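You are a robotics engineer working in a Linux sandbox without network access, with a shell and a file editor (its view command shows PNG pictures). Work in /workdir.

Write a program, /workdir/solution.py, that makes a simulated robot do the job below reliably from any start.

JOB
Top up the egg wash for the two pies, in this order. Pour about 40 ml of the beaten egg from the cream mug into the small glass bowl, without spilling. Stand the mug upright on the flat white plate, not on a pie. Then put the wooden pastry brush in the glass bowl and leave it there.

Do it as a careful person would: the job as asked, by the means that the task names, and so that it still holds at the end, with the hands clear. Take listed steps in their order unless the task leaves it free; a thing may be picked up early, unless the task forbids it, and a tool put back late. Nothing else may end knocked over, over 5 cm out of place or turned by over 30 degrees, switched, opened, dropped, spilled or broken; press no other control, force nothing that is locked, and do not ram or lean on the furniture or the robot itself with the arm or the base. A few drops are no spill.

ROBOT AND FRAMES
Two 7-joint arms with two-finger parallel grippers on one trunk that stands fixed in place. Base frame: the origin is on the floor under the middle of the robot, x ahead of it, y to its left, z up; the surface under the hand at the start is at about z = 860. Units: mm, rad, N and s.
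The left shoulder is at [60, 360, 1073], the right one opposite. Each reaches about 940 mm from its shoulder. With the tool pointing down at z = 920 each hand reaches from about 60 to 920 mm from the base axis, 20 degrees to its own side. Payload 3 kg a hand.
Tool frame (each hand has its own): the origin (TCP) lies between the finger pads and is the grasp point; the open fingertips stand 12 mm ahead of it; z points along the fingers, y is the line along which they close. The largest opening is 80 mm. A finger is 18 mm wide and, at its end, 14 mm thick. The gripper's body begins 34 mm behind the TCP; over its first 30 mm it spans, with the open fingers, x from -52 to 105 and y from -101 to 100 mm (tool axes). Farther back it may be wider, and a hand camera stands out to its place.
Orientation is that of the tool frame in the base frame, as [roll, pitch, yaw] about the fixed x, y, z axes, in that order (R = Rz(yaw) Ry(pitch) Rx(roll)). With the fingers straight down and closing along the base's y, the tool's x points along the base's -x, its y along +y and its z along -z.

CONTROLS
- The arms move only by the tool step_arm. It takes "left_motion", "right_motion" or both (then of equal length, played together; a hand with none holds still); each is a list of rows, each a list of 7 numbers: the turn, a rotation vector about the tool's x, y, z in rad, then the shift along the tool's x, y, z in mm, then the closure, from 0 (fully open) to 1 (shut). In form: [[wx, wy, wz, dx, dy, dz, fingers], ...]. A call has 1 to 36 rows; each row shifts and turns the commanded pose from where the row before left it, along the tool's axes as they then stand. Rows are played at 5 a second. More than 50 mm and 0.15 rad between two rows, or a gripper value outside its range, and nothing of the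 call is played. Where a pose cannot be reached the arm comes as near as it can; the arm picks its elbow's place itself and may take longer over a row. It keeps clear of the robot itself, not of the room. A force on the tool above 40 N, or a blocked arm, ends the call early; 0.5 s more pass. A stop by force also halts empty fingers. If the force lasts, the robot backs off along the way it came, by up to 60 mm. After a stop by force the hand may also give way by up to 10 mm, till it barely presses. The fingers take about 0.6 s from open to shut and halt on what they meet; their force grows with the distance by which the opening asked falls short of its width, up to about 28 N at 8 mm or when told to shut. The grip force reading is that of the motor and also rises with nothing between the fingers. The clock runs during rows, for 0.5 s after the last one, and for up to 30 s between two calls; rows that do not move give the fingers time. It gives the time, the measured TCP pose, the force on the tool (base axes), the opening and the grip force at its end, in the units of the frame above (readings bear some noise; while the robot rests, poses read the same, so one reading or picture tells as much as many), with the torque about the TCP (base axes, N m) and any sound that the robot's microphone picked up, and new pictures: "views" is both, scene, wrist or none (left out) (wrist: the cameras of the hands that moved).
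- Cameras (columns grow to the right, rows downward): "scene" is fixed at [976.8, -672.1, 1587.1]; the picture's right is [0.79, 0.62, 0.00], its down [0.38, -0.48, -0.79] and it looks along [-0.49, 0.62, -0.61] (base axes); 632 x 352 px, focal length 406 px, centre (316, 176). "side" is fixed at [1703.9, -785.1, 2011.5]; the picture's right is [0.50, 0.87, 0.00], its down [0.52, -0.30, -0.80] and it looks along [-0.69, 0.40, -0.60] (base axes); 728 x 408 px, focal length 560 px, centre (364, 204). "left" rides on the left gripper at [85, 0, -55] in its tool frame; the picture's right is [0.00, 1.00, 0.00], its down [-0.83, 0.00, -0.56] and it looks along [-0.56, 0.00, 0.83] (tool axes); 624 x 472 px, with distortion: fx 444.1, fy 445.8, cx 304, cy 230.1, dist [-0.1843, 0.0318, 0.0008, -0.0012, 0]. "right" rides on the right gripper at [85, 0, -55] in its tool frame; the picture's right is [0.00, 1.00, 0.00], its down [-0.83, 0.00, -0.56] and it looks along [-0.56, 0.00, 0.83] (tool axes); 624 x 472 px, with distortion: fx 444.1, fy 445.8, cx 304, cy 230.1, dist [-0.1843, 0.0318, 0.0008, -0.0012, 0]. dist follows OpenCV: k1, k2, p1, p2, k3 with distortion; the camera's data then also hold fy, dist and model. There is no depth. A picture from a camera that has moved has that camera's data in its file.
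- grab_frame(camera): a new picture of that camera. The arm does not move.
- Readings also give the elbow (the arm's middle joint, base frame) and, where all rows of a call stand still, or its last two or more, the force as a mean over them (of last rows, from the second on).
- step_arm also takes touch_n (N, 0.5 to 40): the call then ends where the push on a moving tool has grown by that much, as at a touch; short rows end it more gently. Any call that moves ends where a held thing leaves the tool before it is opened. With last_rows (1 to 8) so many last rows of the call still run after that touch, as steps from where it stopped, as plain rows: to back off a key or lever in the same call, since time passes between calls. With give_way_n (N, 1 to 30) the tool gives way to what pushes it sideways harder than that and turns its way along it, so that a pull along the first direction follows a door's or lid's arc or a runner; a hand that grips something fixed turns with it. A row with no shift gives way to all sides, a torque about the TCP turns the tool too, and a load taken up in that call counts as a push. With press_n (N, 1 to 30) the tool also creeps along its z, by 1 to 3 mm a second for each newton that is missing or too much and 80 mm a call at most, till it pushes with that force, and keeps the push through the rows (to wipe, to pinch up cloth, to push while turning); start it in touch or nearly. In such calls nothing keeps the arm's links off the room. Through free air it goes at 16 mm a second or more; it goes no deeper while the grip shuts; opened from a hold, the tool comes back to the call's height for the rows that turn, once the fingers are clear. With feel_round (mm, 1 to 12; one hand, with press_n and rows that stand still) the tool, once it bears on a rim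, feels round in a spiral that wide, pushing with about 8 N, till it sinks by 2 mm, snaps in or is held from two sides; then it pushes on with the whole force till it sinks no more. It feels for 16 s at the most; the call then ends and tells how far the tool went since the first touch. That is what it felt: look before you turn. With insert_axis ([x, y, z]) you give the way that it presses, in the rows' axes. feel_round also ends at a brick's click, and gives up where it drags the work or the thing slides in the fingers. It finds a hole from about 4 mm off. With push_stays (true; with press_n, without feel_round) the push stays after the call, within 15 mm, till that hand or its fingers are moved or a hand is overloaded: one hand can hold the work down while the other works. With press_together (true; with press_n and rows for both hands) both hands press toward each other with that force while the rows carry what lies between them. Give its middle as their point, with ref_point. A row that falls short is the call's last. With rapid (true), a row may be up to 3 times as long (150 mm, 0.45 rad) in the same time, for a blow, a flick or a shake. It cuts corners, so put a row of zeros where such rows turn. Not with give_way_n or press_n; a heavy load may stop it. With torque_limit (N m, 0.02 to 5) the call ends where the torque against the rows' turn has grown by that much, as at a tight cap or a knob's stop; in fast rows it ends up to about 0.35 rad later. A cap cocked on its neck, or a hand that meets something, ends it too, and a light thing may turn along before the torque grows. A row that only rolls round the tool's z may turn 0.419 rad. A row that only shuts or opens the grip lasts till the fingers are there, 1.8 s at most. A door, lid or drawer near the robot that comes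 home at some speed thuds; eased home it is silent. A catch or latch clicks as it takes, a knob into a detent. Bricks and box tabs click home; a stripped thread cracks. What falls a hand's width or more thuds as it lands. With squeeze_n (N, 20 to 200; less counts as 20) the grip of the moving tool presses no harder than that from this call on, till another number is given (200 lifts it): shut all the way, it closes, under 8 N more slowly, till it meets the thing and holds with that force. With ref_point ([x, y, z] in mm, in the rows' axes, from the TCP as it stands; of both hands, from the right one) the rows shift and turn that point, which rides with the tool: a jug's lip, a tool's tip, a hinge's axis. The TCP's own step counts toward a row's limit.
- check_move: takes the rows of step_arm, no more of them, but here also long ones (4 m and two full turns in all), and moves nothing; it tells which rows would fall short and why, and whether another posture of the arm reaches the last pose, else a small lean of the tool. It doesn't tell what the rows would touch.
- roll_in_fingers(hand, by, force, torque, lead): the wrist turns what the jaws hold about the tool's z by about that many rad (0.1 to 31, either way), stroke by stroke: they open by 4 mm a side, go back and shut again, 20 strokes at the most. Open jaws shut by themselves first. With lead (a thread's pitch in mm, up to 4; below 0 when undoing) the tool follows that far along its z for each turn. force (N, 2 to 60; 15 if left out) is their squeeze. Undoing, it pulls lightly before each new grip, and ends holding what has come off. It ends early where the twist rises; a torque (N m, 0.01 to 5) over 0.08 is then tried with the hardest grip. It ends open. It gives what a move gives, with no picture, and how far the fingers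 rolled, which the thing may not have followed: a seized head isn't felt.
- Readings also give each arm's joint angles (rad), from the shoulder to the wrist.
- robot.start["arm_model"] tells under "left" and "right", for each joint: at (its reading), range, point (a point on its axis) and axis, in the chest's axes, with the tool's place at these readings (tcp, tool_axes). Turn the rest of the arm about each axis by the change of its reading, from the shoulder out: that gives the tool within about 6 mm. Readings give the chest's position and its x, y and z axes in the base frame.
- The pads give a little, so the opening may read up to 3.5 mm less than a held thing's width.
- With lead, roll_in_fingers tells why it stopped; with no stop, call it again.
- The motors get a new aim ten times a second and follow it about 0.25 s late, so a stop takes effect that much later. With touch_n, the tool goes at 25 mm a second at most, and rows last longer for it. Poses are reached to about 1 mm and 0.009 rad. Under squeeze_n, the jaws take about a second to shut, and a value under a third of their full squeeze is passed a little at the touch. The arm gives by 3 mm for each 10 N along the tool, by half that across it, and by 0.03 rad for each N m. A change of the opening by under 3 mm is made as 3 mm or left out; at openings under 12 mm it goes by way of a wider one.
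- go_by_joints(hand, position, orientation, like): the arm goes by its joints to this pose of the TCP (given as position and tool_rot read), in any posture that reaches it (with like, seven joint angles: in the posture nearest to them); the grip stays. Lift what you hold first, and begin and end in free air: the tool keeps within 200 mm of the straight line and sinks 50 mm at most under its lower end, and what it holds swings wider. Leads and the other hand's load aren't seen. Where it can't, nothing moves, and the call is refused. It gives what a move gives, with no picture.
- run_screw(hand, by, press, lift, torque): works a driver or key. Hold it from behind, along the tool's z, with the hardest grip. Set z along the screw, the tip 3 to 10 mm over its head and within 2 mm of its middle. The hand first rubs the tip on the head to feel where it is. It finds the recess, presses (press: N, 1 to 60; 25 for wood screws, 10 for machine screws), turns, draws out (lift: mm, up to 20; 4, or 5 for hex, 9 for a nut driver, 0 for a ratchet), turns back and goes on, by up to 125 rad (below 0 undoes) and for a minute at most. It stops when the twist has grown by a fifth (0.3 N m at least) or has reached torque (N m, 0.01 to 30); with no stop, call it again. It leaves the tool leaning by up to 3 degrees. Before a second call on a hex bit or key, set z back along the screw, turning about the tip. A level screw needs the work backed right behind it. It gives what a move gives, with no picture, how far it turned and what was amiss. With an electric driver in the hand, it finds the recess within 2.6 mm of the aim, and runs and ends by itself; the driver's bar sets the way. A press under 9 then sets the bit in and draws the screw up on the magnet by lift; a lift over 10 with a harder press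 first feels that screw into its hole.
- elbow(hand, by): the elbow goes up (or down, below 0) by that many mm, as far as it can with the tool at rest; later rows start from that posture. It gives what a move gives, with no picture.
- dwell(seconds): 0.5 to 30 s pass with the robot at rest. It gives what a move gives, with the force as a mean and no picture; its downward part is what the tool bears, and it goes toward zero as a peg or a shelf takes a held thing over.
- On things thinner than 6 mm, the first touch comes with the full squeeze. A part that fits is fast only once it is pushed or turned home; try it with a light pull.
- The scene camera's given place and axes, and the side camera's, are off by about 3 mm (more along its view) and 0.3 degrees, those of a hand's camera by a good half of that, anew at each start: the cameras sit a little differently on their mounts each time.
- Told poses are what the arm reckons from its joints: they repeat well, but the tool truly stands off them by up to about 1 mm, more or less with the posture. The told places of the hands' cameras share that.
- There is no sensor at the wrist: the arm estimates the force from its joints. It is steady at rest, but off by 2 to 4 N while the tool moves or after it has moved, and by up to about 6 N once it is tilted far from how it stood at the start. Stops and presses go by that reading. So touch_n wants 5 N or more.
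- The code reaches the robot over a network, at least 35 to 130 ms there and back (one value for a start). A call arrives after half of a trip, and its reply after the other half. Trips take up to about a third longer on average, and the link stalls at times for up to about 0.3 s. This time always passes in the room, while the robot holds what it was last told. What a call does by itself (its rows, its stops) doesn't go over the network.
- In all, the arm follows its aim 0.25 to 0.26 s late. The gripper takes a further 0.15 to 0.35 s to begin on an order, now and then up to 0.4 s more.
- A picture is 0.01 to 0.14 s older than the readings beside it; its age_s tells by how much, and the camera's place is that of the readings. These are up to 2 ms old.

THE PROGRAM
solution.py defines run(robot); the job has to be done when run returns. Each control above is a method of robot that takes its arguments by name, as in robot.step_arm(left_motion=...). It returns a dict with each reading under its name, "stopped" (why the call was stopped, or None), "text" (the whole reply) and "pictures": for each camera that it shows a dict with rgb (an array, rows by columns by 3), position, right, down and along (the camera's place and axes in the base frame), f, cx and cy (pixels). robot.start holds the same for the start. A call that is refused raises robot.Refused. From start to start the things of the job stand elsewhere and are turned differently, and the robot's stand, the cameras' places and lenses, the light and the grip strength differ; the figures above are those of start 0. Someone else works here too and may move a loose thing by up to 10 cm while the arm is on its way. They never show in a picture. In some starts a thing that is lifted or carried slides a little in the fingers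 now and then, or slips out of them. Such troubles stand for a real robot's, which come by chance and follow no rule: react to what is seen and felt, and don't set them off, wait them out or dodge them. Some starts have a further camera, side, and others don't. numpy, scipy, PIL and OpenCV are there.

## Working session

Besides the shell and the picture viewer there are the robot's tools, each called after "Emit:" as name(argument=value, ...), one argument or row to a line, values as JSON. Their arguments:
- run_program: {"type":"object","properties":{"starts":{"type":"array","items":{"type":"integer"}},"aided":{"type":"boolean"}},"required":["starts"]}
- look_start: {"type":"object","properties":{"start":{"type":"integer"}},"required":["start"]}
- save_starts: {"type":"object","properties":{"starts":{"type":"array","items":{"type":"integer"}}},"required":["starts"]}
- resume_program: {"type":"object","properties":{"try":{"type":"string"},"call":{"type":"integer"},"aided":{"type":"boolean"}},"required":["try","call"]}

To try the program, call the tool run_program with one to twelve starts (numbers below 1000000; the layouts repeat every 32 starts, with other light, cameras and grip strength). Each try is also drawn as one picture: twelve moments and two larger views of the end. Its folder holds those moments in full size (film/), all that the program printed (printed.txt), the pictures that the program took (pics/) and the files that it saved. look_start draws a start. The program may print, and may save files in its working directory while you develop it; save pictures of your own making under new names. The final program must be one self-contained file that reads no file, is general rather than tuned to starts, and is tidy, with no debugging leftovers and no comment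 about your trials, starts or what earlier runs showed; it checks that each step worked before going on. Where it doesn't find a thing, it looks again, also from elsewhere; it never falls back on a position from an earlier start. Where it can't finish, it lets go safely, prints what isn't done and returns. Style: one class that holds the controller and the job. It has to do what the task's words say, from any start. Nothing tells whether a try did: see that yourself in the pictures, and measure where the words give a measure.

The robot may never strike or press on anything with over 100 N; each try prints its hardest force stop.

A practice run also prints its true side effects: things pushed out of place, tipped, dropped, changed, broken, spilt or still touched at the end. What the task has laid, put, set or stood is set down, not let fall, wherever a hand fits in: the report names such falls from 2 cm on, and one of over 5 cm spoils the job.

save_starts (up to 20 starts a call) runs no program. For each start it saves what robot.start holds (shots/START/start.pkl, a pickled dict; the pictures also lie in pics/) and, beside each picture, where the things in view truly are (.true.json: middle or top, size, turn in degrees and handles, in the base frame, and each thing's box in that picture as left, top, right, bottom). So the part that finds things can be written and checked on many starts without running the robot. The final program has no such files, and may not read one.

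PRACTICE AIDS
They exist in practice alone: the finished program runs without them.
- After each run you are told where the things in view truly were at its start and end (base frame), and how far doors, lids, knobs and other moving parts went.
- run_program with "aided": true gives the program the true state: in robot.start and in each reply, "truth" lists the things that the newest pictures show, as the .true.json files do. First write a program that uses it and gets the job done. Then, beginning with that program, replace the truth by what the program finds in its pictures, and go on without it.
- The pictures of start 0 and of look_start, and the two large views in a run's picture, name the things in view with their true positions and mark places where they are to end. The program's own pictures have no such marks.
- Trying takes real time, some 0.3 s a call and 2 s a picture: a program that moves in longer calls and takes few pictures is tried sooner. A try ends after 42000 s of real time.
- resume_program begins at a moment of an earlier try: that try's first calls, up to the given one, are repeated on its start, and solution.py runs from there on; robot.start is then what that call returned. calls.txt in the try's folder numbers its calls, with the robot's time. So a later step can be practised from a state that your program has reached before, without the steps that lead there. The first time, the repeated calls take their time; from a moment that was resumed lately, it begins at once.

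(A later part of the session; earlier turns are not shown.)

```bash
cd /workdir && wc -l src/*.py && cat src/a_geometry.py src/b_vision.py
```

```text
  143 src/a_geometry.py
  312 src/b_vision.py
  451 src/c_job.py
  906 total
"""Top up the egg wash: pour 40 ml from the mug into the glass bowl, stand the mug on the plate
and leave the pastry brush in the bowl. Units: mm, rad, ml, N; positions in the base frame."""

import cv2
import numpy as np
from scipy.ndimage import gaussian_filter1d
from scipy.optimize import least_squares
from scipy.spatial.transform import Rotation

X, Y, Z = np.eye(3)
DEG = np.pi / 180
COUNTER = 860.0
POUR_ML = 40.0
RUN_ON_ML = 3.0  # still reaches the bowl while the mug tips back
RIPPLE = 1.2  # the surface looks this much higher while egg is falling into it

# Shapes of the things. Profiles give the inner radius by the height over the counter.
MUG_HEIGHT, MUG_OUTER, MUG_WALL = 95.0, 40.0, 38.3
MUG_PROFILE = ([6.4, 16.0, 30.0, 95.0], [33.4, 33.8, 34.5, 36.4])
BOWL_HEIGHT, BOWL_RADIUS = 55.0, 57.0
BOWL_PROFILE = ([10.0, 21.0, 31.0, 37.0, 55.0], [34.5, 42.6, 48.5, 51.0, 55.0])
PLATE_HEIGHT, PLATE_RADIUS, PLATE_FLOOR = 20.0, 100.0, 6.5
BRUSH_LENGTH, BRUSH_AXIS = 188.0, 8.0

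# The robot.
SHOULDER = {"left": np.array([60.0, 360.0, 1073.0]), "right": np.array([60.0, -360.0, 1073.0])}
TOOL_DOWN = np.diag([-1.0, 1.0, -1.0])
CAMERA_AT = np.array([85.0, 0.0, -55.0])
CAMERA_PITCH = 34.2 * DEG
PARK = {"left": np.array([350.0, 480.0, 1200.0]), "right": np.array([380.0, -420.0, 1220.0])}
FINGER_OUTLINES = ([(-1, 13), (16, 13), (-1, -12), (18, -12)], [(-1, -8), (18, -8), (0, -34), (48, -34)])

# Where to look for each thing: (target, distance, lean, heading) of the camera, and offsets round a lost thing.
NEAR_RIGHT = [((380, -230), 500, 0.05, 0.0), ((330, -330), 420, 0.1, 0.5), ((400, -60), 420, 0.1, 0.5),
              ((520, -250), 480, 0.25, -0.2)]
FAR_RIGHT = [((800, -80), 560, 0.45, 0.3), ((780, -280), 480, 0.5, 0.1), ((800, 80), 480, 0.6, 0.5)]
NEAR_LEFT = [((400, 110), 480, 0.05, 0.0), ((380, -20), 400, 0.15, -0.6), ((500, 130), 400, 0.15, -0.3),
             ((340, 200), 400, 0.05, -0.3)]
SEARCH_VIEWS = {"mug": NEAR_RIGHT + FAR_RIGHT, "plate": FAR_RIGHT + NEAR_RIGHT, "bowl": NEAR_LEFT, "brush": NEAR_LEFT}
NEARBY = np.array([(0, 0), (-90, 0), (-40, -80), (-40, 80), (60, 0)], float)

# Grips. The mug is wider than the jaws, so they pinch its wall, leaning so that the camera looks straight down.
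MUG_LEAN, MUG_GRIP_DEPTH, MUG_AJAR = 35 * DEG, 16.5, 0.62
CARRY_Z = COUNTER + BOWL_HEIGHT + 25 + MUG_HEIGHT
LOOKING_TILT = 15 * DEG
# The lip's height over the bowl's rim by the tilt, with room for a mug that hangs askew in the pinch.
LIP_HEIGHTS = (np.array([35, 45, 55, 65, 70, 75, 80, 88]) * DEG, [118, 95, 65, 43, 35, 29, 27, 31])
BRUSH_GRIP, BRUSH_AJAR = np.array([-115.0, 0.0, 6.0]), 0.5
BRUSH_HEADING, BRUSH_DIP = -90 * DEG, 30 * DEG


def turn(vector):
    return Rotation.from_rotvec(vector).as_matrix()


def turn_between(a, b):
    """The rotation vector, in the axes of a, that takes orientation a to b."""
    return Rotation.from_matrix(a.T @ b).as_rotvec()


def upright(heading, tilt=0.0):
    """Axes with x toward the heading and z up, then tipped forward by tilt."""
    return turn(Z * heading) @ turn(Y * tilt)


def ahead(heading):
    return np.stack([np.cos(heading), np.sin(heading), np.zeros_like(heading)], -1)


def bearing(vector):
    return float(np.arctan2(vector[1], vector[0]))


def wrap(angle, middle=0.0):
    return (angle - middle + np.pi) % (2 * np.pi) - np.pi + middle


def at_height(point, z):
    return np.array([point[0], point[1], z], float)


def apart(a, b):
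    return float(np.hypot(a[0] - b[0], a[1] - b[1]))


def radius_at(profile, z):
    return np.interp(z - COUNTER, *profile)


def egg_in_bowl(level):
    """Volume in the bowl, counted from a level of 21 mm over the counter."""
    rise = level - COUNTER - 21.0
    return 4.42 * rise + 0.145 * rise * abs(rise)


def egg_in_mug(level, tilt=0.0):
    """Volume under a surface that meets the front wall at this level, with the mug tipped by tilt."""
    z = np.linspace(COUNTER + MUG_PROFILE[0][0], level, 200)
    r = radius_at(MUG_PROFILE, z)
    dry = np.clip((r[-1] - (level - z) / max(np.tan(tilt), 1e-6)) / r, -1, 1)
    return float(np.mean(r * r * (np.arccos(dry) - dry * np.sqrt(1 - dry * dry))) * (z[-1] - z[0]) / 1000)


def brim_tilt(volume):
    """The tilt at which this volume reaches the mug's lip."""
    tilts = np.arange(88, 9, -1) * DEG
    return float(np.interp(volume, [egg_in_mug(COUNTER + MUG_HEIGHT, t) for t in tilts], tilts))


def between(start, end, step, swing):
    """Evenly spaced poses along the straight way from one pose to another."""
    (p, a), (q, b) = start, end
    rotation = turn_between(a, b)
    count = int(max(1, np.ceil(np.linalg.norm(q - p) / step), np.ceil(np.linalg.norm(rotation) / swing)))
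    return [(p + (q - p) * k / count, a @ turn(rotation * k / count)) for k in range(1, count + 1)]


def camera_pose(target, distance, lean=0.0, heading=0.0):
    """The tool pose whose camera looks at the target, leaning from straight down toward the heading."""
    axes = upright(heading, CAMERA_PITCH - lean) @ TOOL_DOWN
    return np.asarray(target, float) + upright(heading, -lean) @ Z * distance - axes @ CAMERA_AT, axes


def standing(place, z, heading):
    """A stance of the mug is [x, y, z of the rim's middle, heading, tilt]; this one is upright."""
    return np.array([place[0], place[1], z, heading, 0.0])


def pouring(pool, heading, tilt):
    """The stance with the lip over the bowl's middle."""
    lip = at_height(pool - 5 * ahead(heading), COUNTER + BOWL_HEIGHT + np.interp(tilt, *LIP_HEIGHTS))
    return np.append(lip - upright(heading, tilt) @ X * MUG_WALL, [heading, tilt])


def tip_in(pool):
    """Where the brush's tip lies when its handle rests on the bowl's rim."""
    return at_height(pool + 31 * ahead(BRUSH_HEADING), COUNTER + 14)


def brush_pose(tip, heading, dip=0.0):
    """The tool pose that holds the brush by its handle, with the bristles here and dipping by that much."""
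    axes = upright(heading, dip)
    return tip + axes @ BRUSH_GRIP, axes @ TOOL_DOWN
def colour_gains(rgb):
    """Gains that make the counter, which fills most of a wide view, grey."""
    pixels = rgb[::3, ::3].reshape(-1, 3).astype(float)
    pixels = pixels[(pixels.min(1) > 45) & (pixels.max(1) < 225)]
    return np.median(pixels.mean(1, keepdims=True) / pixels, axis=0)


def make_view(picture, gains, setback):
    """A picture with its camera, set back along its view, and the maps of brightness, warmth and egg colour."""
    rgb = cv2.GaussianBlur(picture["rgb"].astype(np.float32), (0, 0), 0.7) * np.float32(gains)
    red, green, blue = np.moveaxis(rgb, 2, 0)
    return {
        "eye": np.array(picture["position"], float) - setback * np.array(picture["along"], float),
        "axes": np.array([picture["right"], picture["down"], picture["along"]], float).T,
        "lens": np.array([[picture["f"], 0, picture["cx"]],
                          [0, picture.get("fy", picture["f"]), picture["cy"]], [0, 0, 1]], float),
        "dist": np.array(picture.get("dist", np.zeros(5)), float),
        "hidden": np.zeros(red.shape, np.uint8),
        "bright": np.log(rgb.mean(2) + 10),
        "warm": (red - blue) / (red + blue + 20),
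        "egg": (red - blue) / 100,
    }


def project(view, points):
    q = (points - view["eye"]) @ view["axes"]
    depth = np.maximum(q[..., 2], 1.0)
    x, y = np.clip(q[..., 0] / depth, -3, 3), np.clip(q[..., 1] / depth, -3, 3)
    k1, k2, p1, p2, k3 = view["dist"]
    r2 = x * x + y * y
    gain = 1 + r2 * (k1 + r2 * (k2 + r2 * k3))
    u = x * gain + 2 * p1 * x * y + p2 * (r2 + 2 * x * x)
    v = y * gain + 2 * p2 * x * y + p1 * (r2 + 2 * y * y)
    return np.stack([u, v], -1) * np.diag(view["lens"])[:2] + view["lens"][:2, 2]


def along_rays(view, points, z):
    """Where the camera's rays through these points cross the height z."""
    rays = points - view["eye"]
    return view["eye"] + rays * ((z - view["eye"][2]) / rays[..., 2])[..., None]


def hide(view, points):
    """Mark the outline of these points as blocked by the hand or its load."""
    cv2.fillConvexPoly(view["hidden"], cv2.convexHull(np.int32(project(view, points))), 1)


def sample(view, name, points):
    """A map's values at a 2D array of points; NaN where the camera doesn't see them."""
    image = np.where(view["hidden"], np.float32("nan"), view[name])
    pixels = np.float32(project(view, points))
    return cv2.remap(image, pixels[..., 0], pixels[..., 1], cv2.INTER_LINEAR, borderValue=np.nan)


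def polar(centre, radii, count=120):
    """Points round a level circle: one row for each angle, one column for each radius."""
    return centre + ahead(np.arange(count) * 2 * np.pi / count)[:, None] * np.asarray(radii, float)[:, None]


def typical(view, name, centre, radii, percent=50):
    """A percentile of a map over level circles; NaN if none of them shows."""
    values = sample(view, name, polar(centre, radii))
    values = values[np.isfinite(values)]
    return np.percentile(values, percent) if values.size else np.nan


def floor_grid(view, z, step):
    """A level grid over what the camera sees at height z; columns run along x, rows along y."""
    middle = along_rays(view, view["eye"] + view["axes"][:, 2], z)
    reach = min(1.1 * np.linalg.norm(middle - view["eye"]) + 50, 600)
    x, y = np.meshgrid(*[np.arange(-reach, reach, step)] * 2)
    return middle + x[..., None] * X + y[..., None] * Y


def circle_candidates(view, name, z, edges, count=6, step=2.0):
    """Likely centres of level circles with the given (radius, sign of the outward change) edges."""
    grid = floor_grid(view, z, step)
    image = cv2.GaussianBlur(sample(view, name, grid), (5, 5), 0.8)
    slope = np.nan_to_num(np.stack(np.gradient(image)))
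    slope /= np.linalg.norm(slope, axis=0) + 0.05
    half = int(max(radius for radius, _ in edges) / step) + 3
    offset = np.mgrid[-half:half + 1, -half:half + 1] * step
    distance = np.maximum(np.linalg.norm(offset, axis=0), 1e-6)
    ring = sum(sign * np.exp(-0.5 * ((distance - radius) / (0.6 * step)) ** 2) for radius, sign in edges)
    score = sum(cv2.filter2D(s, -1, np.float32(ring * o / distance), borderType=cv2.BORDER_CONSTANT)
                for s, o in zip(slope, offset))
    peaks = np.argwhere((score == cv2.dilate(score, np.ones((13, 13)))) & (score > 0))
    return [grid[tuple(p)] for p in sorted(peaks, key=lambda p: -score[tuple(p)])[:count]]


def strongest_edges(view, name, points, kind="fall"):
    """In each row of points, the one where the map falls or has a ridge most clearly; and how many rows show."""
    values = sample(view, name, points)
    pitch = np.linalg.norm(points[0, 1] - points[0, 0])
    if kind == "ridge":
        response = -gaussian_filter1d(values, 1.3 / pitch, axis=1, order=2, mode="nearest") / pitch ** 2
    else:
        response = -gaussian_filter1d(values, 0.5 / pitch, axis=1, order=1, mode="nearest") / pitch
    visible = np.isfinite(response).all(1)
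    response, points = response[visible], points[visible]
    best = response.argmax(1)
    rows = np.flatnonzero((best > 1) & (best < points.shape[1] - 2) & (response.max(1) > 0.012))
    return points[rows, best[rows]], len(points)


def fit_circle(view, name, centre, radius, kind="fall", spans=(6.0, 3.0), slack=0.8):
    """Centre, radius and the share of the visible arc (half a turn at least) that bears them out."""
    fit, support = np.array([centre[0], centre[1], radius], float), 0.0
    for span in spans:
        radii = fit[2] + np.arange(-span, span, 0.1)
        edge, visible = strongest_edges(view, name, polar(at_height(fit, centre[2]), radii), kind)
        if len(edge) < 15:
            return np.array(centre), radius, 0.0
        result = least_squares(lambda c: np.linalg.norm(edge[:, :2] - c[:2], axis=1) - c[2], fit,
                               loss="cauchy", f_scale=slack / 2)
        fit, support = result.x, np.sum(np.abs(result.fun) < slack) / max(visible, 60)
    return at_height(fit, centre[2]), fit[2], support


def surface_of(view, centre, radius, profile):
    """The middle of a liquid's surface, from its apparent circle and the vessel's profile."""
    heights = COUNTER + np.arange(5.0, profile[0][-1], 0.02)
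    apparent = radius * (view["eye"][2] - heights) / (view["eye"][2] - centre[2])
    return along_rays(view, centre, heights[np.abs(apparent - radius_at(profile, heights)).argmin()])


def find_mug(view, floor=COUNTER):
    """The middle of the mug's rim: a thin cream ring with egg inside."""
    z = floor + MUG_HEIGHT
    for guess in circle_candidates(view, "bright", z, [(MUG_WALL - 2.5, 1), (MUG_WALL + 2.5, -1)]):
        centre, radius, support = fit_circle(view, "bright", guess, MUG_WALL, "ridge", (5.0, 3.0), 1.0)
        inside = np.arange(4, 34, 3)
        cream = typical(view, "warm", centre, [radius])
        if (support > 0.55 and abs(radius - MUG_WALL) < 3.0 and cream < 0.22
                and typical(view, "warm", centre, inside, 90) > cream + 0.12
                and typical(view, "bright", centre, [radius]) > typical(view, "bright", centre, inside) + 0.2):
            return centre
    return None


def refit_rim(view, rim, axes, pinch):
    """The middle of the held mug's rim, fitted to the arc that shows; the mug may shift and lean in the pinch."""
    def placed(shift):
        lean = turn(axes[:, :2] @ shift[3:])
        return pinch + axes @ shift[:3] + lean @ (rim - pinch), lean @ axes

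    def crest(shift, span):
        middle, frame = placed(shift)
        points = middle + polar(np.zeros(3), MUG_WALL + np.arange(-span, span, 0.1)) @ frame.T
        return strongest_edges(view, "bright", points, "ridge")

    def misfit(shift, points):
        middle, frame = placed(shift)
        rays = points - view["eye"]
        hits = view["eye"] + rays * ((middle - view["eye"]) @ frame[:, 2] / (rays @ frame[:, 2]))[:, None]
        return np.append(np.linalg.norm(hits - middle, axis=1) - MUG_WALL, shift / [10, 3, 10, 0.1, 0.3])

    shift = np.zeros(5)
    for span in (12.0, 6.0, 3.0):
        points, visible = crest(shift, span)
        if len(points) < 20:
            return None
        result = least_squares(misfit, shift, args=(points,), loss="cauchy", f_scale=0.4, x_scale=[1, 1, 1, 0.02, 0.02])
        shift = result.x
    return placed(shift)[0] if np.sum(np.abs(result.fun[:-5]) < 0.6) > 0.7 * visible else None


def find_handle(view, rim):
    """The bearing of the mug's handle, a cream bar from the wall outward, in a view from above."""
    headings = np.arange(180) * 2 * DEG

    def band(name, radii, offsets):
        points = (at_height(rim, rim[2] - 17) + ahead(headings)[:, None, None] * radii[:, None, None]
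                  + ahead(headings + np.pi / 2)[:, None, None] * np.array(offsets, float)[:, None])
        return sample(view, name, points.reshape(180, -1, 3)).reshape(points.shape[:3]).mean(2)

    def bar(radii):
        score = 0
        for name, unit in (("bright", 0.4), ("warm", 0.06)):
            flanks = np.maximum(band(name, radii, [-12, -10]), band(name, radii, [10, 12]))
            score = score + np.clip((band(name, radii, [-3, 0, 3]) - flanks) / unit, -0.3, 1)
        return np.nan_to_num(score).mean(1)

    radii = np.arange(50.0, 66.0, 2.0)
    wooden = np.nan_to_num(band("warm", radii, [0]).mean(1)) > 0.24
    score = bar(radii) - np.maximum(bar(np.arange(80.0, 96.0, 2.0)), 0) - wooden
    score = gaussian_filter1d(score, 1.0, mode="wrap")
    return headings[score.argmax()] if score.max() > 0.3 else None


def find_setback(view, rim):
    """How much farther the camera is from the mug's rim than it is said to be, by the rim's apparent size."""
    _, crest, _ = fit_circle(view, "bright", rim, MUG_WALL, "ridge", (5.0, 3.0), 1.0)
    _, outer, support = fit_circle(view, "bright", rim, crest + MUG_OUTER - MUG_WALL, spans=(2.0,))
    return (view["eye"][2] - rim[2]) * (MUG_OUTER / outer - 1) if support > 0.4 else None


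def find_mug_fill(view, rim):
    """The volume of egg in the standing mug, from a view straight into it."""
    heights = COUNTER + np.arange(8.0, 80.0, 0.5)
    rings = np.stack([polar(at_height(rim, z), [radius_at(MUG_PROFILE, z)])[:, 0] for z in heights], 1)
    warmth = np.nanmedian(sample(view, "warm", rings), axis=0)
    z = heights[gaussian_filter1d(warmth, 3.0, order=1).argmin()]
    centre, radius, support = fit_circle(view, "warm", at_height(rim, z), radius_at(MUG_PROFILE, z), spans=(3.0, 2.0))
    return egg_in_mug(surface_of(view, centre, radius, MUG_PROFILE)[2]) if support > 0.4 else None


def find_pool(view):
    """The middle of the egg's surface in the bowl: an orange disc, brighter than what lies round it."""
    found = []
    for size in range(38, 51, 3):
        for guess in circle_candidates(view, "egg", COUNTER + 24, [(size, -1)], count=3):
            centre, radius, support = fit_circle(view, "egg", guess, size, spans=(4.0, 2.5))
            inside, outside = np.arange(5, radius - 2, 4), [radius + 4, radius + 8]
            if (support > 0.45 and 34 < radius < 54 and typical(view, "warm", centre, inside, 25) > 0.15
                    and typical(view, "bright", centre, inside) > typical(view, "bright", centre, outside) + 0.15):
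                contrast = typical(view, "egg", centre, [radius - 2], 30) - typical(view, "egg", centre, [radius + 2])
                found.append((support * np.nan_to_num(contrast), centre, radius))
    if not found:
        return None
    _, centre, radius = max(found, key=lambda f: f[0])
    centre, radius, _ = fit_circle(view, "egg", centre, radius, spans=(4.0, 2.5, 2.5))
    return surface_of(view, centre, radius, BOWL_PROFILE)


def refit_pool(view, pool, free):
    """Fit the pool to whatever arc of its edge shows. Free: "place" or "level"; the other is kept."""
    pool = pool.copy()
    index = [0, 1] if free == "place" else [2]
    for span in (7.0, 3.0):
        radii = radius_at(BOWL_PROFILE, pool[2]) + np.arange(-span, span, 0.1)
        edge, _ = strongest_edges(view, "egg", polar(pool, radii, 360))
        if len(edge) < 20:
            return None

        def misfit(values):
            pool[index] = values
            distance = np.linalg.norm(along_rays(view, edge, pool[2])[:, :2] - pool[:2], axis=1)
            return distance - radius_at(BOWL_PROFILE, pool[2])

        result = least_squares(misfit, pool[index], loss="cauchy", f_scale=0.3)
        pool[index] = result.x
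    return pool if np.sum(np.abs(result.fun) < 1.2) >= max(20, 0.5 * len(edge)) else None


def find_plate(view):
    """The middle of the plate: a smooth white disc, wider than a pie."""
    z = COUNTER + PLATE_HEIGHT
    for guess in circle_candidates(view, "bright", z, [(PLATE_RADIUS + d, -1) for d in (-2, 0, 2)]):
        centre, radius, support = fit_circle(view, "bright", guess, PLATE_RADIUS, spans=(8.0, 4.0), slack=1.5)
        border = [radius - 12, radius - 6]
        if (support > 0.6 and abs(radius - PLATE_RADIUS) < 6 and abs(typical(view, "warm", centre, border)) < 0.08
                and typical(view, "bright", centre, border, 20) > typical(view, "bright", centre, [radius + 6]) + 0.15):
            return centre
    return None


def find_brush(view):
    """The brush on the counter, a thin wooden bar: [x, y, z of its tip, the heading in which it points]."""
    step = 2.0
    grid = floor_grid(view, COUNTER + BRUSH_AXIS, step)
    wood = np.clip((np.nan_to_num(sample(view, "warm", grid)) - 0.1) / 0.1, 0, 1)
    y, x = np.mgrid[-40:41, -40:41] * step
    found = []
    for heading in np.arange(0, 180, 4) * DEG:
        along = np.abs(x * np.cos(heading) + y * np.sin(heading)) < 75
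        across = np.abs(y * np.cos(heading) - x * np.sin(heading))
        core, flank = along & (across < 4), along & (across > 14) & (across < 20)
        score = cv2.filter2D(wood, -1, np.float32(core / core.sum() - 2 * flank / flank.sum()),
                             borderType=cv2.BORDER_CONSTANT)
        found.append((score.max(), grid[np.unravel_index(score.argmax(), score.shape)], heading))
    for score, middle, heading in sorted(found, key=lambda f: -f[0])[:4]:
        brush = trace_brush(view, middle, heading) if score > 0.4 else None
        if brush is not None:
            return brush
    return None


def trace_brush(view, middle, heading):
    """Follow a wooden bar to its ends. The brush's head is the wider one."""
    along, across = np.arange(-150.0, 150.5), np.arange(-15.0, 15.1, 0.5)
    for _ in range(3):
        forward, left = ahead(heading), ahead(heading + np.pi / 2)
        warmth = sample(view, "warm", middle + along[:, None, None] * forward + across[:, None] * left)
        wood = np.nan_to_num(warmth) > 0.5 * np.nanpercentile(warmth[100:200], 90)
        width = wood.sum(1) * 0.5
        present = cv2.morphologyEx(np.uint8((width > 5) & (width < 28))[None], cv2.MORPH_CLOSE, np.ones((1, 5)))
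        labels = cv2.connectedComponents(present)[1][0]
        run = np.flatnonzero((labels == labels[150]) & (width > 0))
        if not labels[150] or len(run) < 120:
            return None
        slope, offset = np.polyfit(along[run], (wood[run] * across).sum(1) / wood[run].sum(1), 1)
        shift = along[run[[0, -1]]].mean()
        middle, heading = middle + forward * shift + left * (offset + slope * shift), heading + np.arctan(slope)
    if abs(run[-1] - run[0] - BRUSH_LENGTH) > 16:
        return None
    wider_ahead = np.mean(width[run[-65:-10]]) - np.mean(width[run[10:65]])
    if abs(wider_ahead) < 1.5:
        return None
    heading = wrap(heading if wider_ahead > 0 else heading + np.pi)
    return np.append(middle + ahead(heading) * (BRUSH_LENGTH - (run[-1] - run[0]) / 2), heading)


def find_leaning_brush(view, pool):
    """The bearing of a wooden handle that rises from the bowl over its rim."""
    headings, reach = np.arange(180) * 2 * DEG, np.arange(58.0, 105.0, 3.0)
    rise = COUNTER + BOWL_HEIGHT + 6 + (reach - BOWL_RADIUS + 4) * np.tan(BRUSH_DIP)
    line = at_height(pool, 0) + ahead(headings)[:, None] * reach[:, None] + rise[:, None] * Z
    core, left, right = (sample(view, "warm", line + ahead(headings + np.pi / 2)[:, None] * offset)
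                         for offset in (0, 12, -12))
    share = np.mean((core > 0.14) & (core > np.fmax(left, right) + 0.06), axis=1)
    return headings[gaussian_filter1d(share, 1.0, mode="wrap").argmax()] if share.max() > 0.5 else None
```

```bash
cd /workdir && cat src/c_job.py
```

```text
FINDERS = {"mug": find_mug, "bowl": find_pool, "plate": find_plate, "brush": find_brush}


class EggWash:
    """The controller and the job. The right hand works the mug, the left hand the brush."""

    def __init__(self, robot):
        self.robot = robot
        self.readings = robot.start
        self.closure = {"left": 0.0, "right": 0.0}
        self.gains = {}  # colour balance of each hand's camera
        self.setback = {}  # how far a camera sits behind its told place, once that is measured
        self.seen = {}  # where each thing was last seen
        self.held = None  # "mug", "brush" or nothing
        self.rest = None  # where the held thing was taken from
        self.side = 1  # the side of the mug that is pinched
        self.sag = 0.0  # how far the mug has slid down in the fingers
        self.regrips = 0
        self.fill = None  # the volume in the mug when it was taken
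        self.first_level = None  # the egg's level in the bowl before pouring

    # Arms

    def pose(self, hand):
        return (np.array(self.readings[hand + "_position"], float),
                Rotation.from_euler("xyz", self.readings[hand + "_tool_rot"]).as_matrix())

    def gap(self, hand):
        return self.readings[hand + "_finger_gap"]

    def rows(self, hand, poses):
        steps = zip([self.pose(hand), *poses], poses)
        rows = [[*turn_between(a, b), *(a.T @ (q - p)), self.closure[hand]] for (p, a), (q, b) in steps]
        return {hand + "_motion": np.array(rows).tolist()}

    def reaches(self, hand, poses):
        try:
            return hand + " hand would fall short" not in self.robot.check_move(**self.rows(hand, poses))
        except self.robot.Refused:
            return False

    def follow(self, hand, poses, **options):
        """Play closely spaced poses. Only a move that feels its way (touch_n) may end early."""
        for first in range(0, len(poses), 36):
            part = poses[first:first + 36]
            self.readings = self.robot.step_arm(**self.rows(hand, part), **options)
            if self.held and self.closure[hand] == 1.0 and self.gap(hand) < 2.5:
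                lost, self.held = self.held, None
                raise RuntimeError(f"the {lost} slipped out of the fingers")
            if self.readings["stopped"]:
                if "touch_n" in options:
                    return
                raise RuntimeError(f"the {hand} arm was stopped: {self.readings['stopped']}")
            (p, a), (q, b) = self.pose(hand), part[-1]
            if np.linalg.norm(q - p) > 12 or np.linalg.norm(turn_between(a, b)) > 0.05:
                raise RuntimeError(f"the {hand} arm fell short of {q.round()}")

    def move(self, hand, pose, step=35.0, **options):
        self.follow(hand, between(self.pose(hand), pose, step, 0.1), **options)

    def lower(self, hand, pose):
        """Feel the way down to a pose. A touch counts once a second try gets no further."""
        for _ in range(4):
            before = self.pose(hand)[0][2]
            self.move(hand, pose, 5.0, touch_n=6)
            after = self.pose(hand)[0][2]
            if after < pose[0][2] + 1.5 or before - after < 1.5:
                break
        return after - pose[0][2]

    def rise(self, hand, z):
        position, axes = self.pose(hand)
        if position[2] < z - 5:
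            self.move(hand, (at_height(position, z), axes), 15.0)

    def set_fingers(self, hand, closure):
        self.closure[hand] = closure
        self.readings = self.robot.step_arm(**{hand + "_motion": [[0, 0, 0, 0, 0, 0, closure]] * 3})

    def wait(self, seconds):
        self.readings = self.robot.dwell(seconds=seconds)

    def get_clear(self, hand):
        """Lift the empty hand over everything. The right wrist turns back the way it came."""
        if hand == "right" and self.stance()[3] > 300 * DEG:
            self.carry(standing(SHOULDER[hand] + [480, 130, 0], 1130, 330 * DEG),
                       standing(SHOULDER[hand] + [400, 100, 0], 1150, 200 * DEG), step=35.0, swing=0.1)
        self.rise(hand, COUNTER + 190)
        self.closure[hand] = 0.0

    def park(self, hand):
        if np.linalg.norm(self.pose(hand)[0] - PARK[hand]) > 20:
            self.get_clear(hand)
            self.move(hand, (PARK[hand], TOOL_DOWN))

    # Looking

    def picture(self, hand):
        picture = self.robot.grab_frame(camera=hand)["pictures"][hand]
        if hand not in self.gains:
            self.gains[hand] = colour_gains(picture["rgb"])
        return make_view(picture, self.gains[hand], self.setback.get(hand, 0.0))

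    def look(self, hand):
        """A view from the hand's camera, with its fingers and its load masked."""
        view = self.picture(hand)
        position, axes = self.pose(hand)
        shapes = [[[x, sign * (self.gap(hand) / 2 + y), z] for x in (-12, 12) for y, z in outline]
                  for outline in FINGER_OUTLINES for sign in (-1, 1)]
        if self.held == "brush":
            shapes.append([[x, y, z] for x in (-20, 82) for y in (-9, 9) for z in (0, 14)])
        for corners in shapes:
            hide(view, position + np.array(corners) @ axes.T)
        if self.held == "mug":
            stance = self.stance()
            rings = np.vstack([polar(Z * z, [MUG_OUTER + 3], 24)[:, 0] for z in (1, -MUG_HEIGHT)])
            hide(view, stance[:3] + rings @ upright(*stance[3:]).T)
        return view

    def search(self, hand, name):
        """Look over the counter with an empty hand, first where the thing was last seen."""
        views = SEARCH_VIEWS[name]
        if name in self.seen:
            views = [(self.seen[name], 420, lean, 0.0) for lean in (0.05, 0.4)] + views
        self.get_clear(hand)
        for target, *aim in views:
            pose = camera_pose(at_height(target, COUNTER), *aim)
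            if self.reaches(hand, [pose]):
                self.move(hand, pose)
                found = FINDERS[name](self.look(hand))
                if found is not None:
                    self.seen[name] = found
                    return found
        raise RuntimeError(f"the {name} is nowhere in sight")

    def home_in(self, hand, name, go_to, tolerance):
        """Go to a thing and look again, until it lies where it is expected. Returns the last view."""
        for _ in range(5):
            for offset in NEARBY if self.held else NEARBY[:1]:
                aim = np.append(self.seen[name][:2] + offset, self.seen[name][2:])
                go_to(aim)
                view = self.look(hand)
                found = FINDERS[name](view)
                if found is not None:
                    self.seen[name] = found
                    if apart(found, aim) < tolerance:
                        return view
                    break
            else:
                if self.held:
                    raise RuntimeError(f"the {name} is gone from its place")
                self.search(hand, name)
        raise RuntimeError(f"the {name} can't be pinned down from close by")

    # The mug in the right hand

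    def tool_for(self, stance):
        axes = upright(*stance[3:])
        pinch = [0, self.side * MUG_WALL, self.sag - MUG_GRIP_DEPTH]
        return stance[:3] + axes @ pinch, axes @ upright(np.pi, MUG_LEAN) @ TOOL_DOWN

    def stance(self):
        """The stance of a mug that is held in the right hand as it is now."""
        position, tool = self.pose("right")
        pinch, grip = self.tool_for(np.zeros(5))
        axes = tool @ grip.T
        heading = wrap(bearing(axes[:, 1]) - np.pi / 2, 270 * DEG)
        return np.append(position - axes @ pinch, [heading, np.arctan2(-axes[2, 0], axes[2, 2])])

    def way(self, stances, step, swing):
        """Tool poses along the way through these stances."""
        poses = []
        for start, end in zip([self.stance(), *stances], stances):
            change = end - start
            count = int(np.ceil(max(np.linalg.norm(change[:3]) / step, np.linalg.norm(change[3:]) / swing, 1)))
            poses += [self.tool_for(start + change * k / count) for k in range(1, count + 1)]
        return poses

    def can_carry(self, *stances):
        return self.reaches("right", self.way(stances, 150.0, 0.5))

    def carry(self, *stances, step=20.0, swing=0.08):
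        self.follow("right", self.way(stances, step, swing))

    def choose_pinch(self, rim, handle):
        """Set the side to pinch and return the hand's heading, with the handle off the hand and the lip."""
        options = []
        for side in (1, -1):
            for offset in np.arange(55, 166, 11) * DEG:
                heading = wrap(handle + side * offset, 220 * DEG)
                if abs(heading - 220 * DEG) <= 70 * DEG:
                    options.append((abs(offset - 100 * DEG) + 0.4 * abs(heading - 225 * DEG), side, heading))
        for _, side, heading in sorted(options):
            self.side = side
            if self.can_carry(*[standing(rim, z, heading) for z in (CARRY_Z, rim[2], CARRY_Z)]):
                return heading
        raise RuntimeError("the mug is out of reach")

    def take_mug(self):
        self.search("right", "mug")
        view = self.home_in("right", "mug", lambda rim: self.move("right", camera_pose(rim, 190, 0, 0.3)), 8.0)
        rim = self.seen["mug"]
        if "right" not in self.setback:
            setback = find_setback(view, rim)
            if setback is None:
                raise RuntimeError("the mug's rim can't be made out")
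            self.setback["right"] = setback
            view = self.look("right")
            note("setback", setback)
        handle, self.fill = find_handle(view, rim), find_mug_fill(view, rim)
        if handle is None or self.fill is None:
            raise RuntimeError("the mug's handle or filling can't be made out")
        heading = self.choose_pinch(rim, handle)
        self.closure["right"] = MUG_AJAR
        self.carry(standing(rim, CARRY_Z, heading), step=30.0, swing=0.1)
        rim = find_mug(self.look("right"))
        if rim is None or apart(rim, self.seen["mug"]) > 10:
            raise RuntimeError("the mug is no longer under the hand")
        self.rest = standing(rim, rim[2], heading)
        self.carry(standing(rim, rim[2] + 38, heading))
        if self.lower("right", self.tool_for(self.rest)) > 4:
            raise RuntimeError("the fingers met something over the mug's wall")
        self.set_fingers("right", 1.0)
        inside = typical(self.picture("right"), "warm", rim, np.arange(10, 36, 5))
        note("inside", round(inside, 3), self.gap("right"))
        if not (3 < self.gap("right") < 10 and inside > 0.08):
            raise RuntimeError("the fingers didn't close on the mug's wall")
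        self.held = "mug"
        self.carry(standing(rim, CARRY_Z, heading), step=10.0)

    def measure_sag(self):
        """See how far the mug has slid down, so that further moves allow for it."""
        stance = self.stance()
        axes = upright(*stance[3:])
        rim = refit_rim(self.picture("right"), stance[:3], axes, self.pose("right")[0])
        slide = 0.0 if rim is None else (stance[:3] - rim) @ axes[:, 2]
        note("rim", None if rim is None else axes.T @ (rim - stance[:3]), self.sag)
        if 3 < slide < 20:
            self.sag += slide

    def set_mug_down(self, rest):
        """Lower the mug till it stands, let go and lift the hand off."""
        self.carry(standing(rest, rest[2] + 35, rest[3]))
        if self.lower("right", self.tool_for(standing(rest, rest[2] - 8, rest[3]))) > 32:
            raise RuntimeError("something is in the way under the mug")
        self.set_fingers("right", MUG_AJAR)
        self.held, self.sag, self.seen["mug"] = None, 0.0, rest[:3]
        self.carry(standing(rest, rest[2] + 45, rest[3]), step=10.0)

    # Step 1: pour

    def poured(self, level):
        return egg_in_bowl(level) - egg_in_bowl(self.first_level)

    def pouring_heading(self, pool):
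        for heading in np.array([360, 345, 375, 330, 390, 315, 300]) * DEG:
            if self.can_carry(*[pouring(pool, heading, tilt * DEG) for tilt in (15, 50, 85)]):
                return heading
        raise RuntimeError("the bowl is out of reach")

    def look_into_bowl(self, pool):
        self.carry(pouring(pool, self.pouring_heading(pool), LOOKING_TILT))
        self.wait(1.0)

    def pour(self):
        self.park("right")
        self.search("left", "bowl")
        self.park("left")
        self.search("right", "plate")
        self.take_mug()
        tilt = brim_tilt(self.fill) - 4 * DEG
        for _ in range(5):
            self.home_in("right", "bowl", self.look_into_bowl, 6.0)
            pool = self.seen["bowl"]
            if self.first_level is None:
                self.first_level = pool[2]
            note("pool", pool, self.poured(pool[2]), self.fill)
            self.measure_sag()
            if self.poured(pool[2]) > POUR_ML - 5:
                print(f"Poured {self.poured(pool[2]):.0f} ml.")
                return
            if self.sag > 12 and self.regrips < 2:
                self.regrips += 1
                raise RuntimeError("the mug has slid too far down in the fingers")
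            tilt = self.trickle(pool, self.stance()[3], tilt) - 4 * DEG
        raise RuntimeError("too little egg has reached the bowl")

    def trickle(self, pool, heading, tilt):
        """Tip the mug on from this tilt in small steps, watching the egg rise. Returns the last tilt."""
        def arc(start, end):
            return [pouring(pool, heading, t) for t in np.linspace(start, end, 7)[1:]]

        self.carry(*arc(LOOKING_TILT, tilt))
        self.wait(1.0)
        surface = refit_pool(self.look("right"), pool, "place")
        note("base", surface, tilt / DEG)
        if surface is not None and apart(surface, pool) < 10:
            before = amount = self.poured(pool[2])
            while amount + min(RUN_ON_ML, amount - before) < POUR_ML and tilt < 88 * DEG:
                tilt += np.clip((POUR_ML - amount) / 20, 0.4, 1.0) * DEG
                self.carry(pouring(pool, heading, tilt))
                surface = refit_pool(self.look("right"), surface, "level")
                if surface is None:
                    break
                amount = self.poured(surface[2] - RIPPLE)
                note("  t %.1f tilt %.1f real %.1f amount %.1f" % (self.readings["time"], tilt / DEG, self.stance()[4] / DEG, amount))
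        self.carry(*arc(tilt, LOOKING_TILT), swing=0.14)
        return tilt

    # Step 2: the mug onto the plate

    def spot_on(self, plate):
        """The stance on the plate's flat middle, as near the centre as the arm reaches."""
        outward = wrap(bearing(plate - SHOULDER["right"]), 360 * DEG)
        for short in range(0, 41, 8):
            for swing in np.array([10, 0, 20, -10, -25]) * DEG:
                rest = standing(plate - short * ahead(outward), COUNTER + PLATE_FLOOR + MUG_HEIGHT,
                                outward + self.side * swing)
                if self.can_carry(standing(rest, CARRY_Z, rest[3]), rest):
                    return rest
        raise RuntimeError("the plate is out of reach")

    def hover_over_plate(self, plate):
        rest = self.spot_on(plate)
        self.carry(standing(rest, CARRY_Z, rest[3]))

    def straighten_mug(self):
        stance = self.stance()
        stance[2] = max(stance[2], CARRY_Z + 10)
        self.carry(stance, standing(stance, CARRY_Z, stance[3]))

    def stand_mug(self):
        if not self.held:
            if apart(self.search("right", "plate"), self.search("right", "mug")) < 50:
                return
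            self.take_mug()
        self.straighten_mug()
        self.home_in("right", "plate", self.hover_over_plate, 8.0)
        self.measure_sag()
        rest = self.spot_on(self.seen["plate"])
        self.set_mug_down(rest)
        self.carry(standing(rest[:3] - 20 * ahead(rest[3]), CARRY_Z + 20, rest[3]))
        view = self.look("right")
        rim, plate = find_mug(view, COUNTER + PLATE_FLOOR), find_plate(view)
        note("end", rim, plate, rest)
        if rim is None or plate is None or apart(rim, plate) > 50:
            raise RuntimeError("the mug isn't seen standing on the plate")

    # Step 3: the brush into the bowl

    def hover_over_brush(self, brush):
        self.closure["left"] = BRUSH_AJAR
        self.move("left", brush_pose(brush[:3] + 110 * Z - 20 * ahead(brush[3]), brush[3]))

    def take_brush(self):
        self.search("left", "brush")
        self.home_in("left", "brush", self.hover_over_brush, 6.0)
        brush = self.seen["brush"]
        self.rest = brush_pose(brush[:3], brush[3])
        self.move("left", brush_pose(brush[:3] + 30 * Z, brush[3]))
        if self.lower("left", self.rest) > 6:
            raise RuntimeError("the hand met something over the brush")
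        self.set_fingers("left", 1.0)
        note("brush gap", self.gap("left"), self.pose("left")[0], self.readings["left_ft_force"])
        if not 6 < self.gap("left") < 18:
            raise RuntimeError("the fingers didn't close on the brush's handle")
        self.held = "brush"
        self.look("left")
        self.rise("left", COUNTER + 90)
        self.look("left")

    def hover_over_bowl(self, pool):
        self.move("left", brush_pose(tip_in(pool) + 90 * Z + 60 * ahead(BRUSH_HEADING), BRUSH_HEADING, BRUSH_DIP), 25.0)

    def brush_is_in_bowl(self):
        """Views from above and from the side have to show the handle at the same bearing."""
        bearings = []
        for lean in (0.0, 0.5):
            self.move("left", camera_pose(self.seen["bowl"], 300, lean, -0.2))
            bearings.append(find_leaning_brush(self.look("left"), self.seen["bowl"]))
        note("leaning", bearings)
        return None not in bearings and abs(wrap(bearings[0] - bearings[1])) < 15 * DEG

    def place_brush(self):
        self.park("right")
        if "brush" in self.seen and self.brush_is_in_bowl():
            return
        self.search("left", "bowl")
        self.take_brush()
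        self.home_in("left", "bowl", self.hover_over_bowl, 10.0)
        note("bowl", self.seen["bowl"])
        tip = tip_in(self.seen["bowl"])
        self.move("left", brush_pose(tip + 65 * Z - 20 * ahead(BRUSH_HEADING), BRUSH_HEADING, BRUSH_DIP), 20.0)
        self.look("left")
        short = self.lower("left", brush_pose(tip, BRUSH_HEADING, BRUSH_DIP))
        note("short", short, self.readings["left_ft_force"])
        if short > 15:
            raise RuntimeError("the brush met something over the bowl")
        self.look("left")
        self.set_fingers("left", BRUSH_AJAR)
        self.held = None
        self.get_clear("left")
        if not self.brush_is_in_bowl():
            raise RuntimeError("the brush isn't seen lying in the bowl")

    # The job

    def let_go(self):
        """Put what is held back where it came from, and free the hands."""
        if self.held == "mug":
            self.straighten_mug()
            self.carry(standing(self.rest, CARRY_Z, self.rest[3]))
            self.set_mug_down(self.rest)
        elif self.held == "brush":
            self.rise("left", COUNTER + 160)
            self.move("left", (self.rest[0] + 90 * Z, self.rest[1]), 25.0)
            self.lower("left", self.rest)
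        self.held, self.sag = None, 0.0
        for hand, ajar in (("right", MUG_AJAR), ("left", BRUSH_AJAR)):
            if self.closure[hand] == 1.0:
                self.set_fingers(hand, ajar)
            self.rise(hand, COUNTER + 140)

    def attempt(self, name, action, tries):
        for _ in range(tries):
            try:
                action()
                return True
            except (RuntimeError, self.robot.Refused) as trouble:
                print(f"Trouble with {name}: {trouble}.")
                if action != self.let_go:
                    self.attempt("letting go", self.let_go, 3)
        return False

    def withdraw(self):
        self.park("right")
        self.park("left")

    def run(self):
        steps = [("pouring 40 ml of egg into the bowl", self.pour),
                 ("standing the mug on the plate", self.stand_mug),
                 ("putting the brush in the bowl", self.place_brush)]
        while steps and self.attempt(*steps[0], 6):
            steps.pop(0)
        if not self.held:
            self.attempt("withdrawing the hands", self.withdraw, 2)
        print("Not done: " + "; ".join(name for name, _ in steps) + "." if steps else "All done.")


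def run(robot):
    EggWash(robot).run()
```

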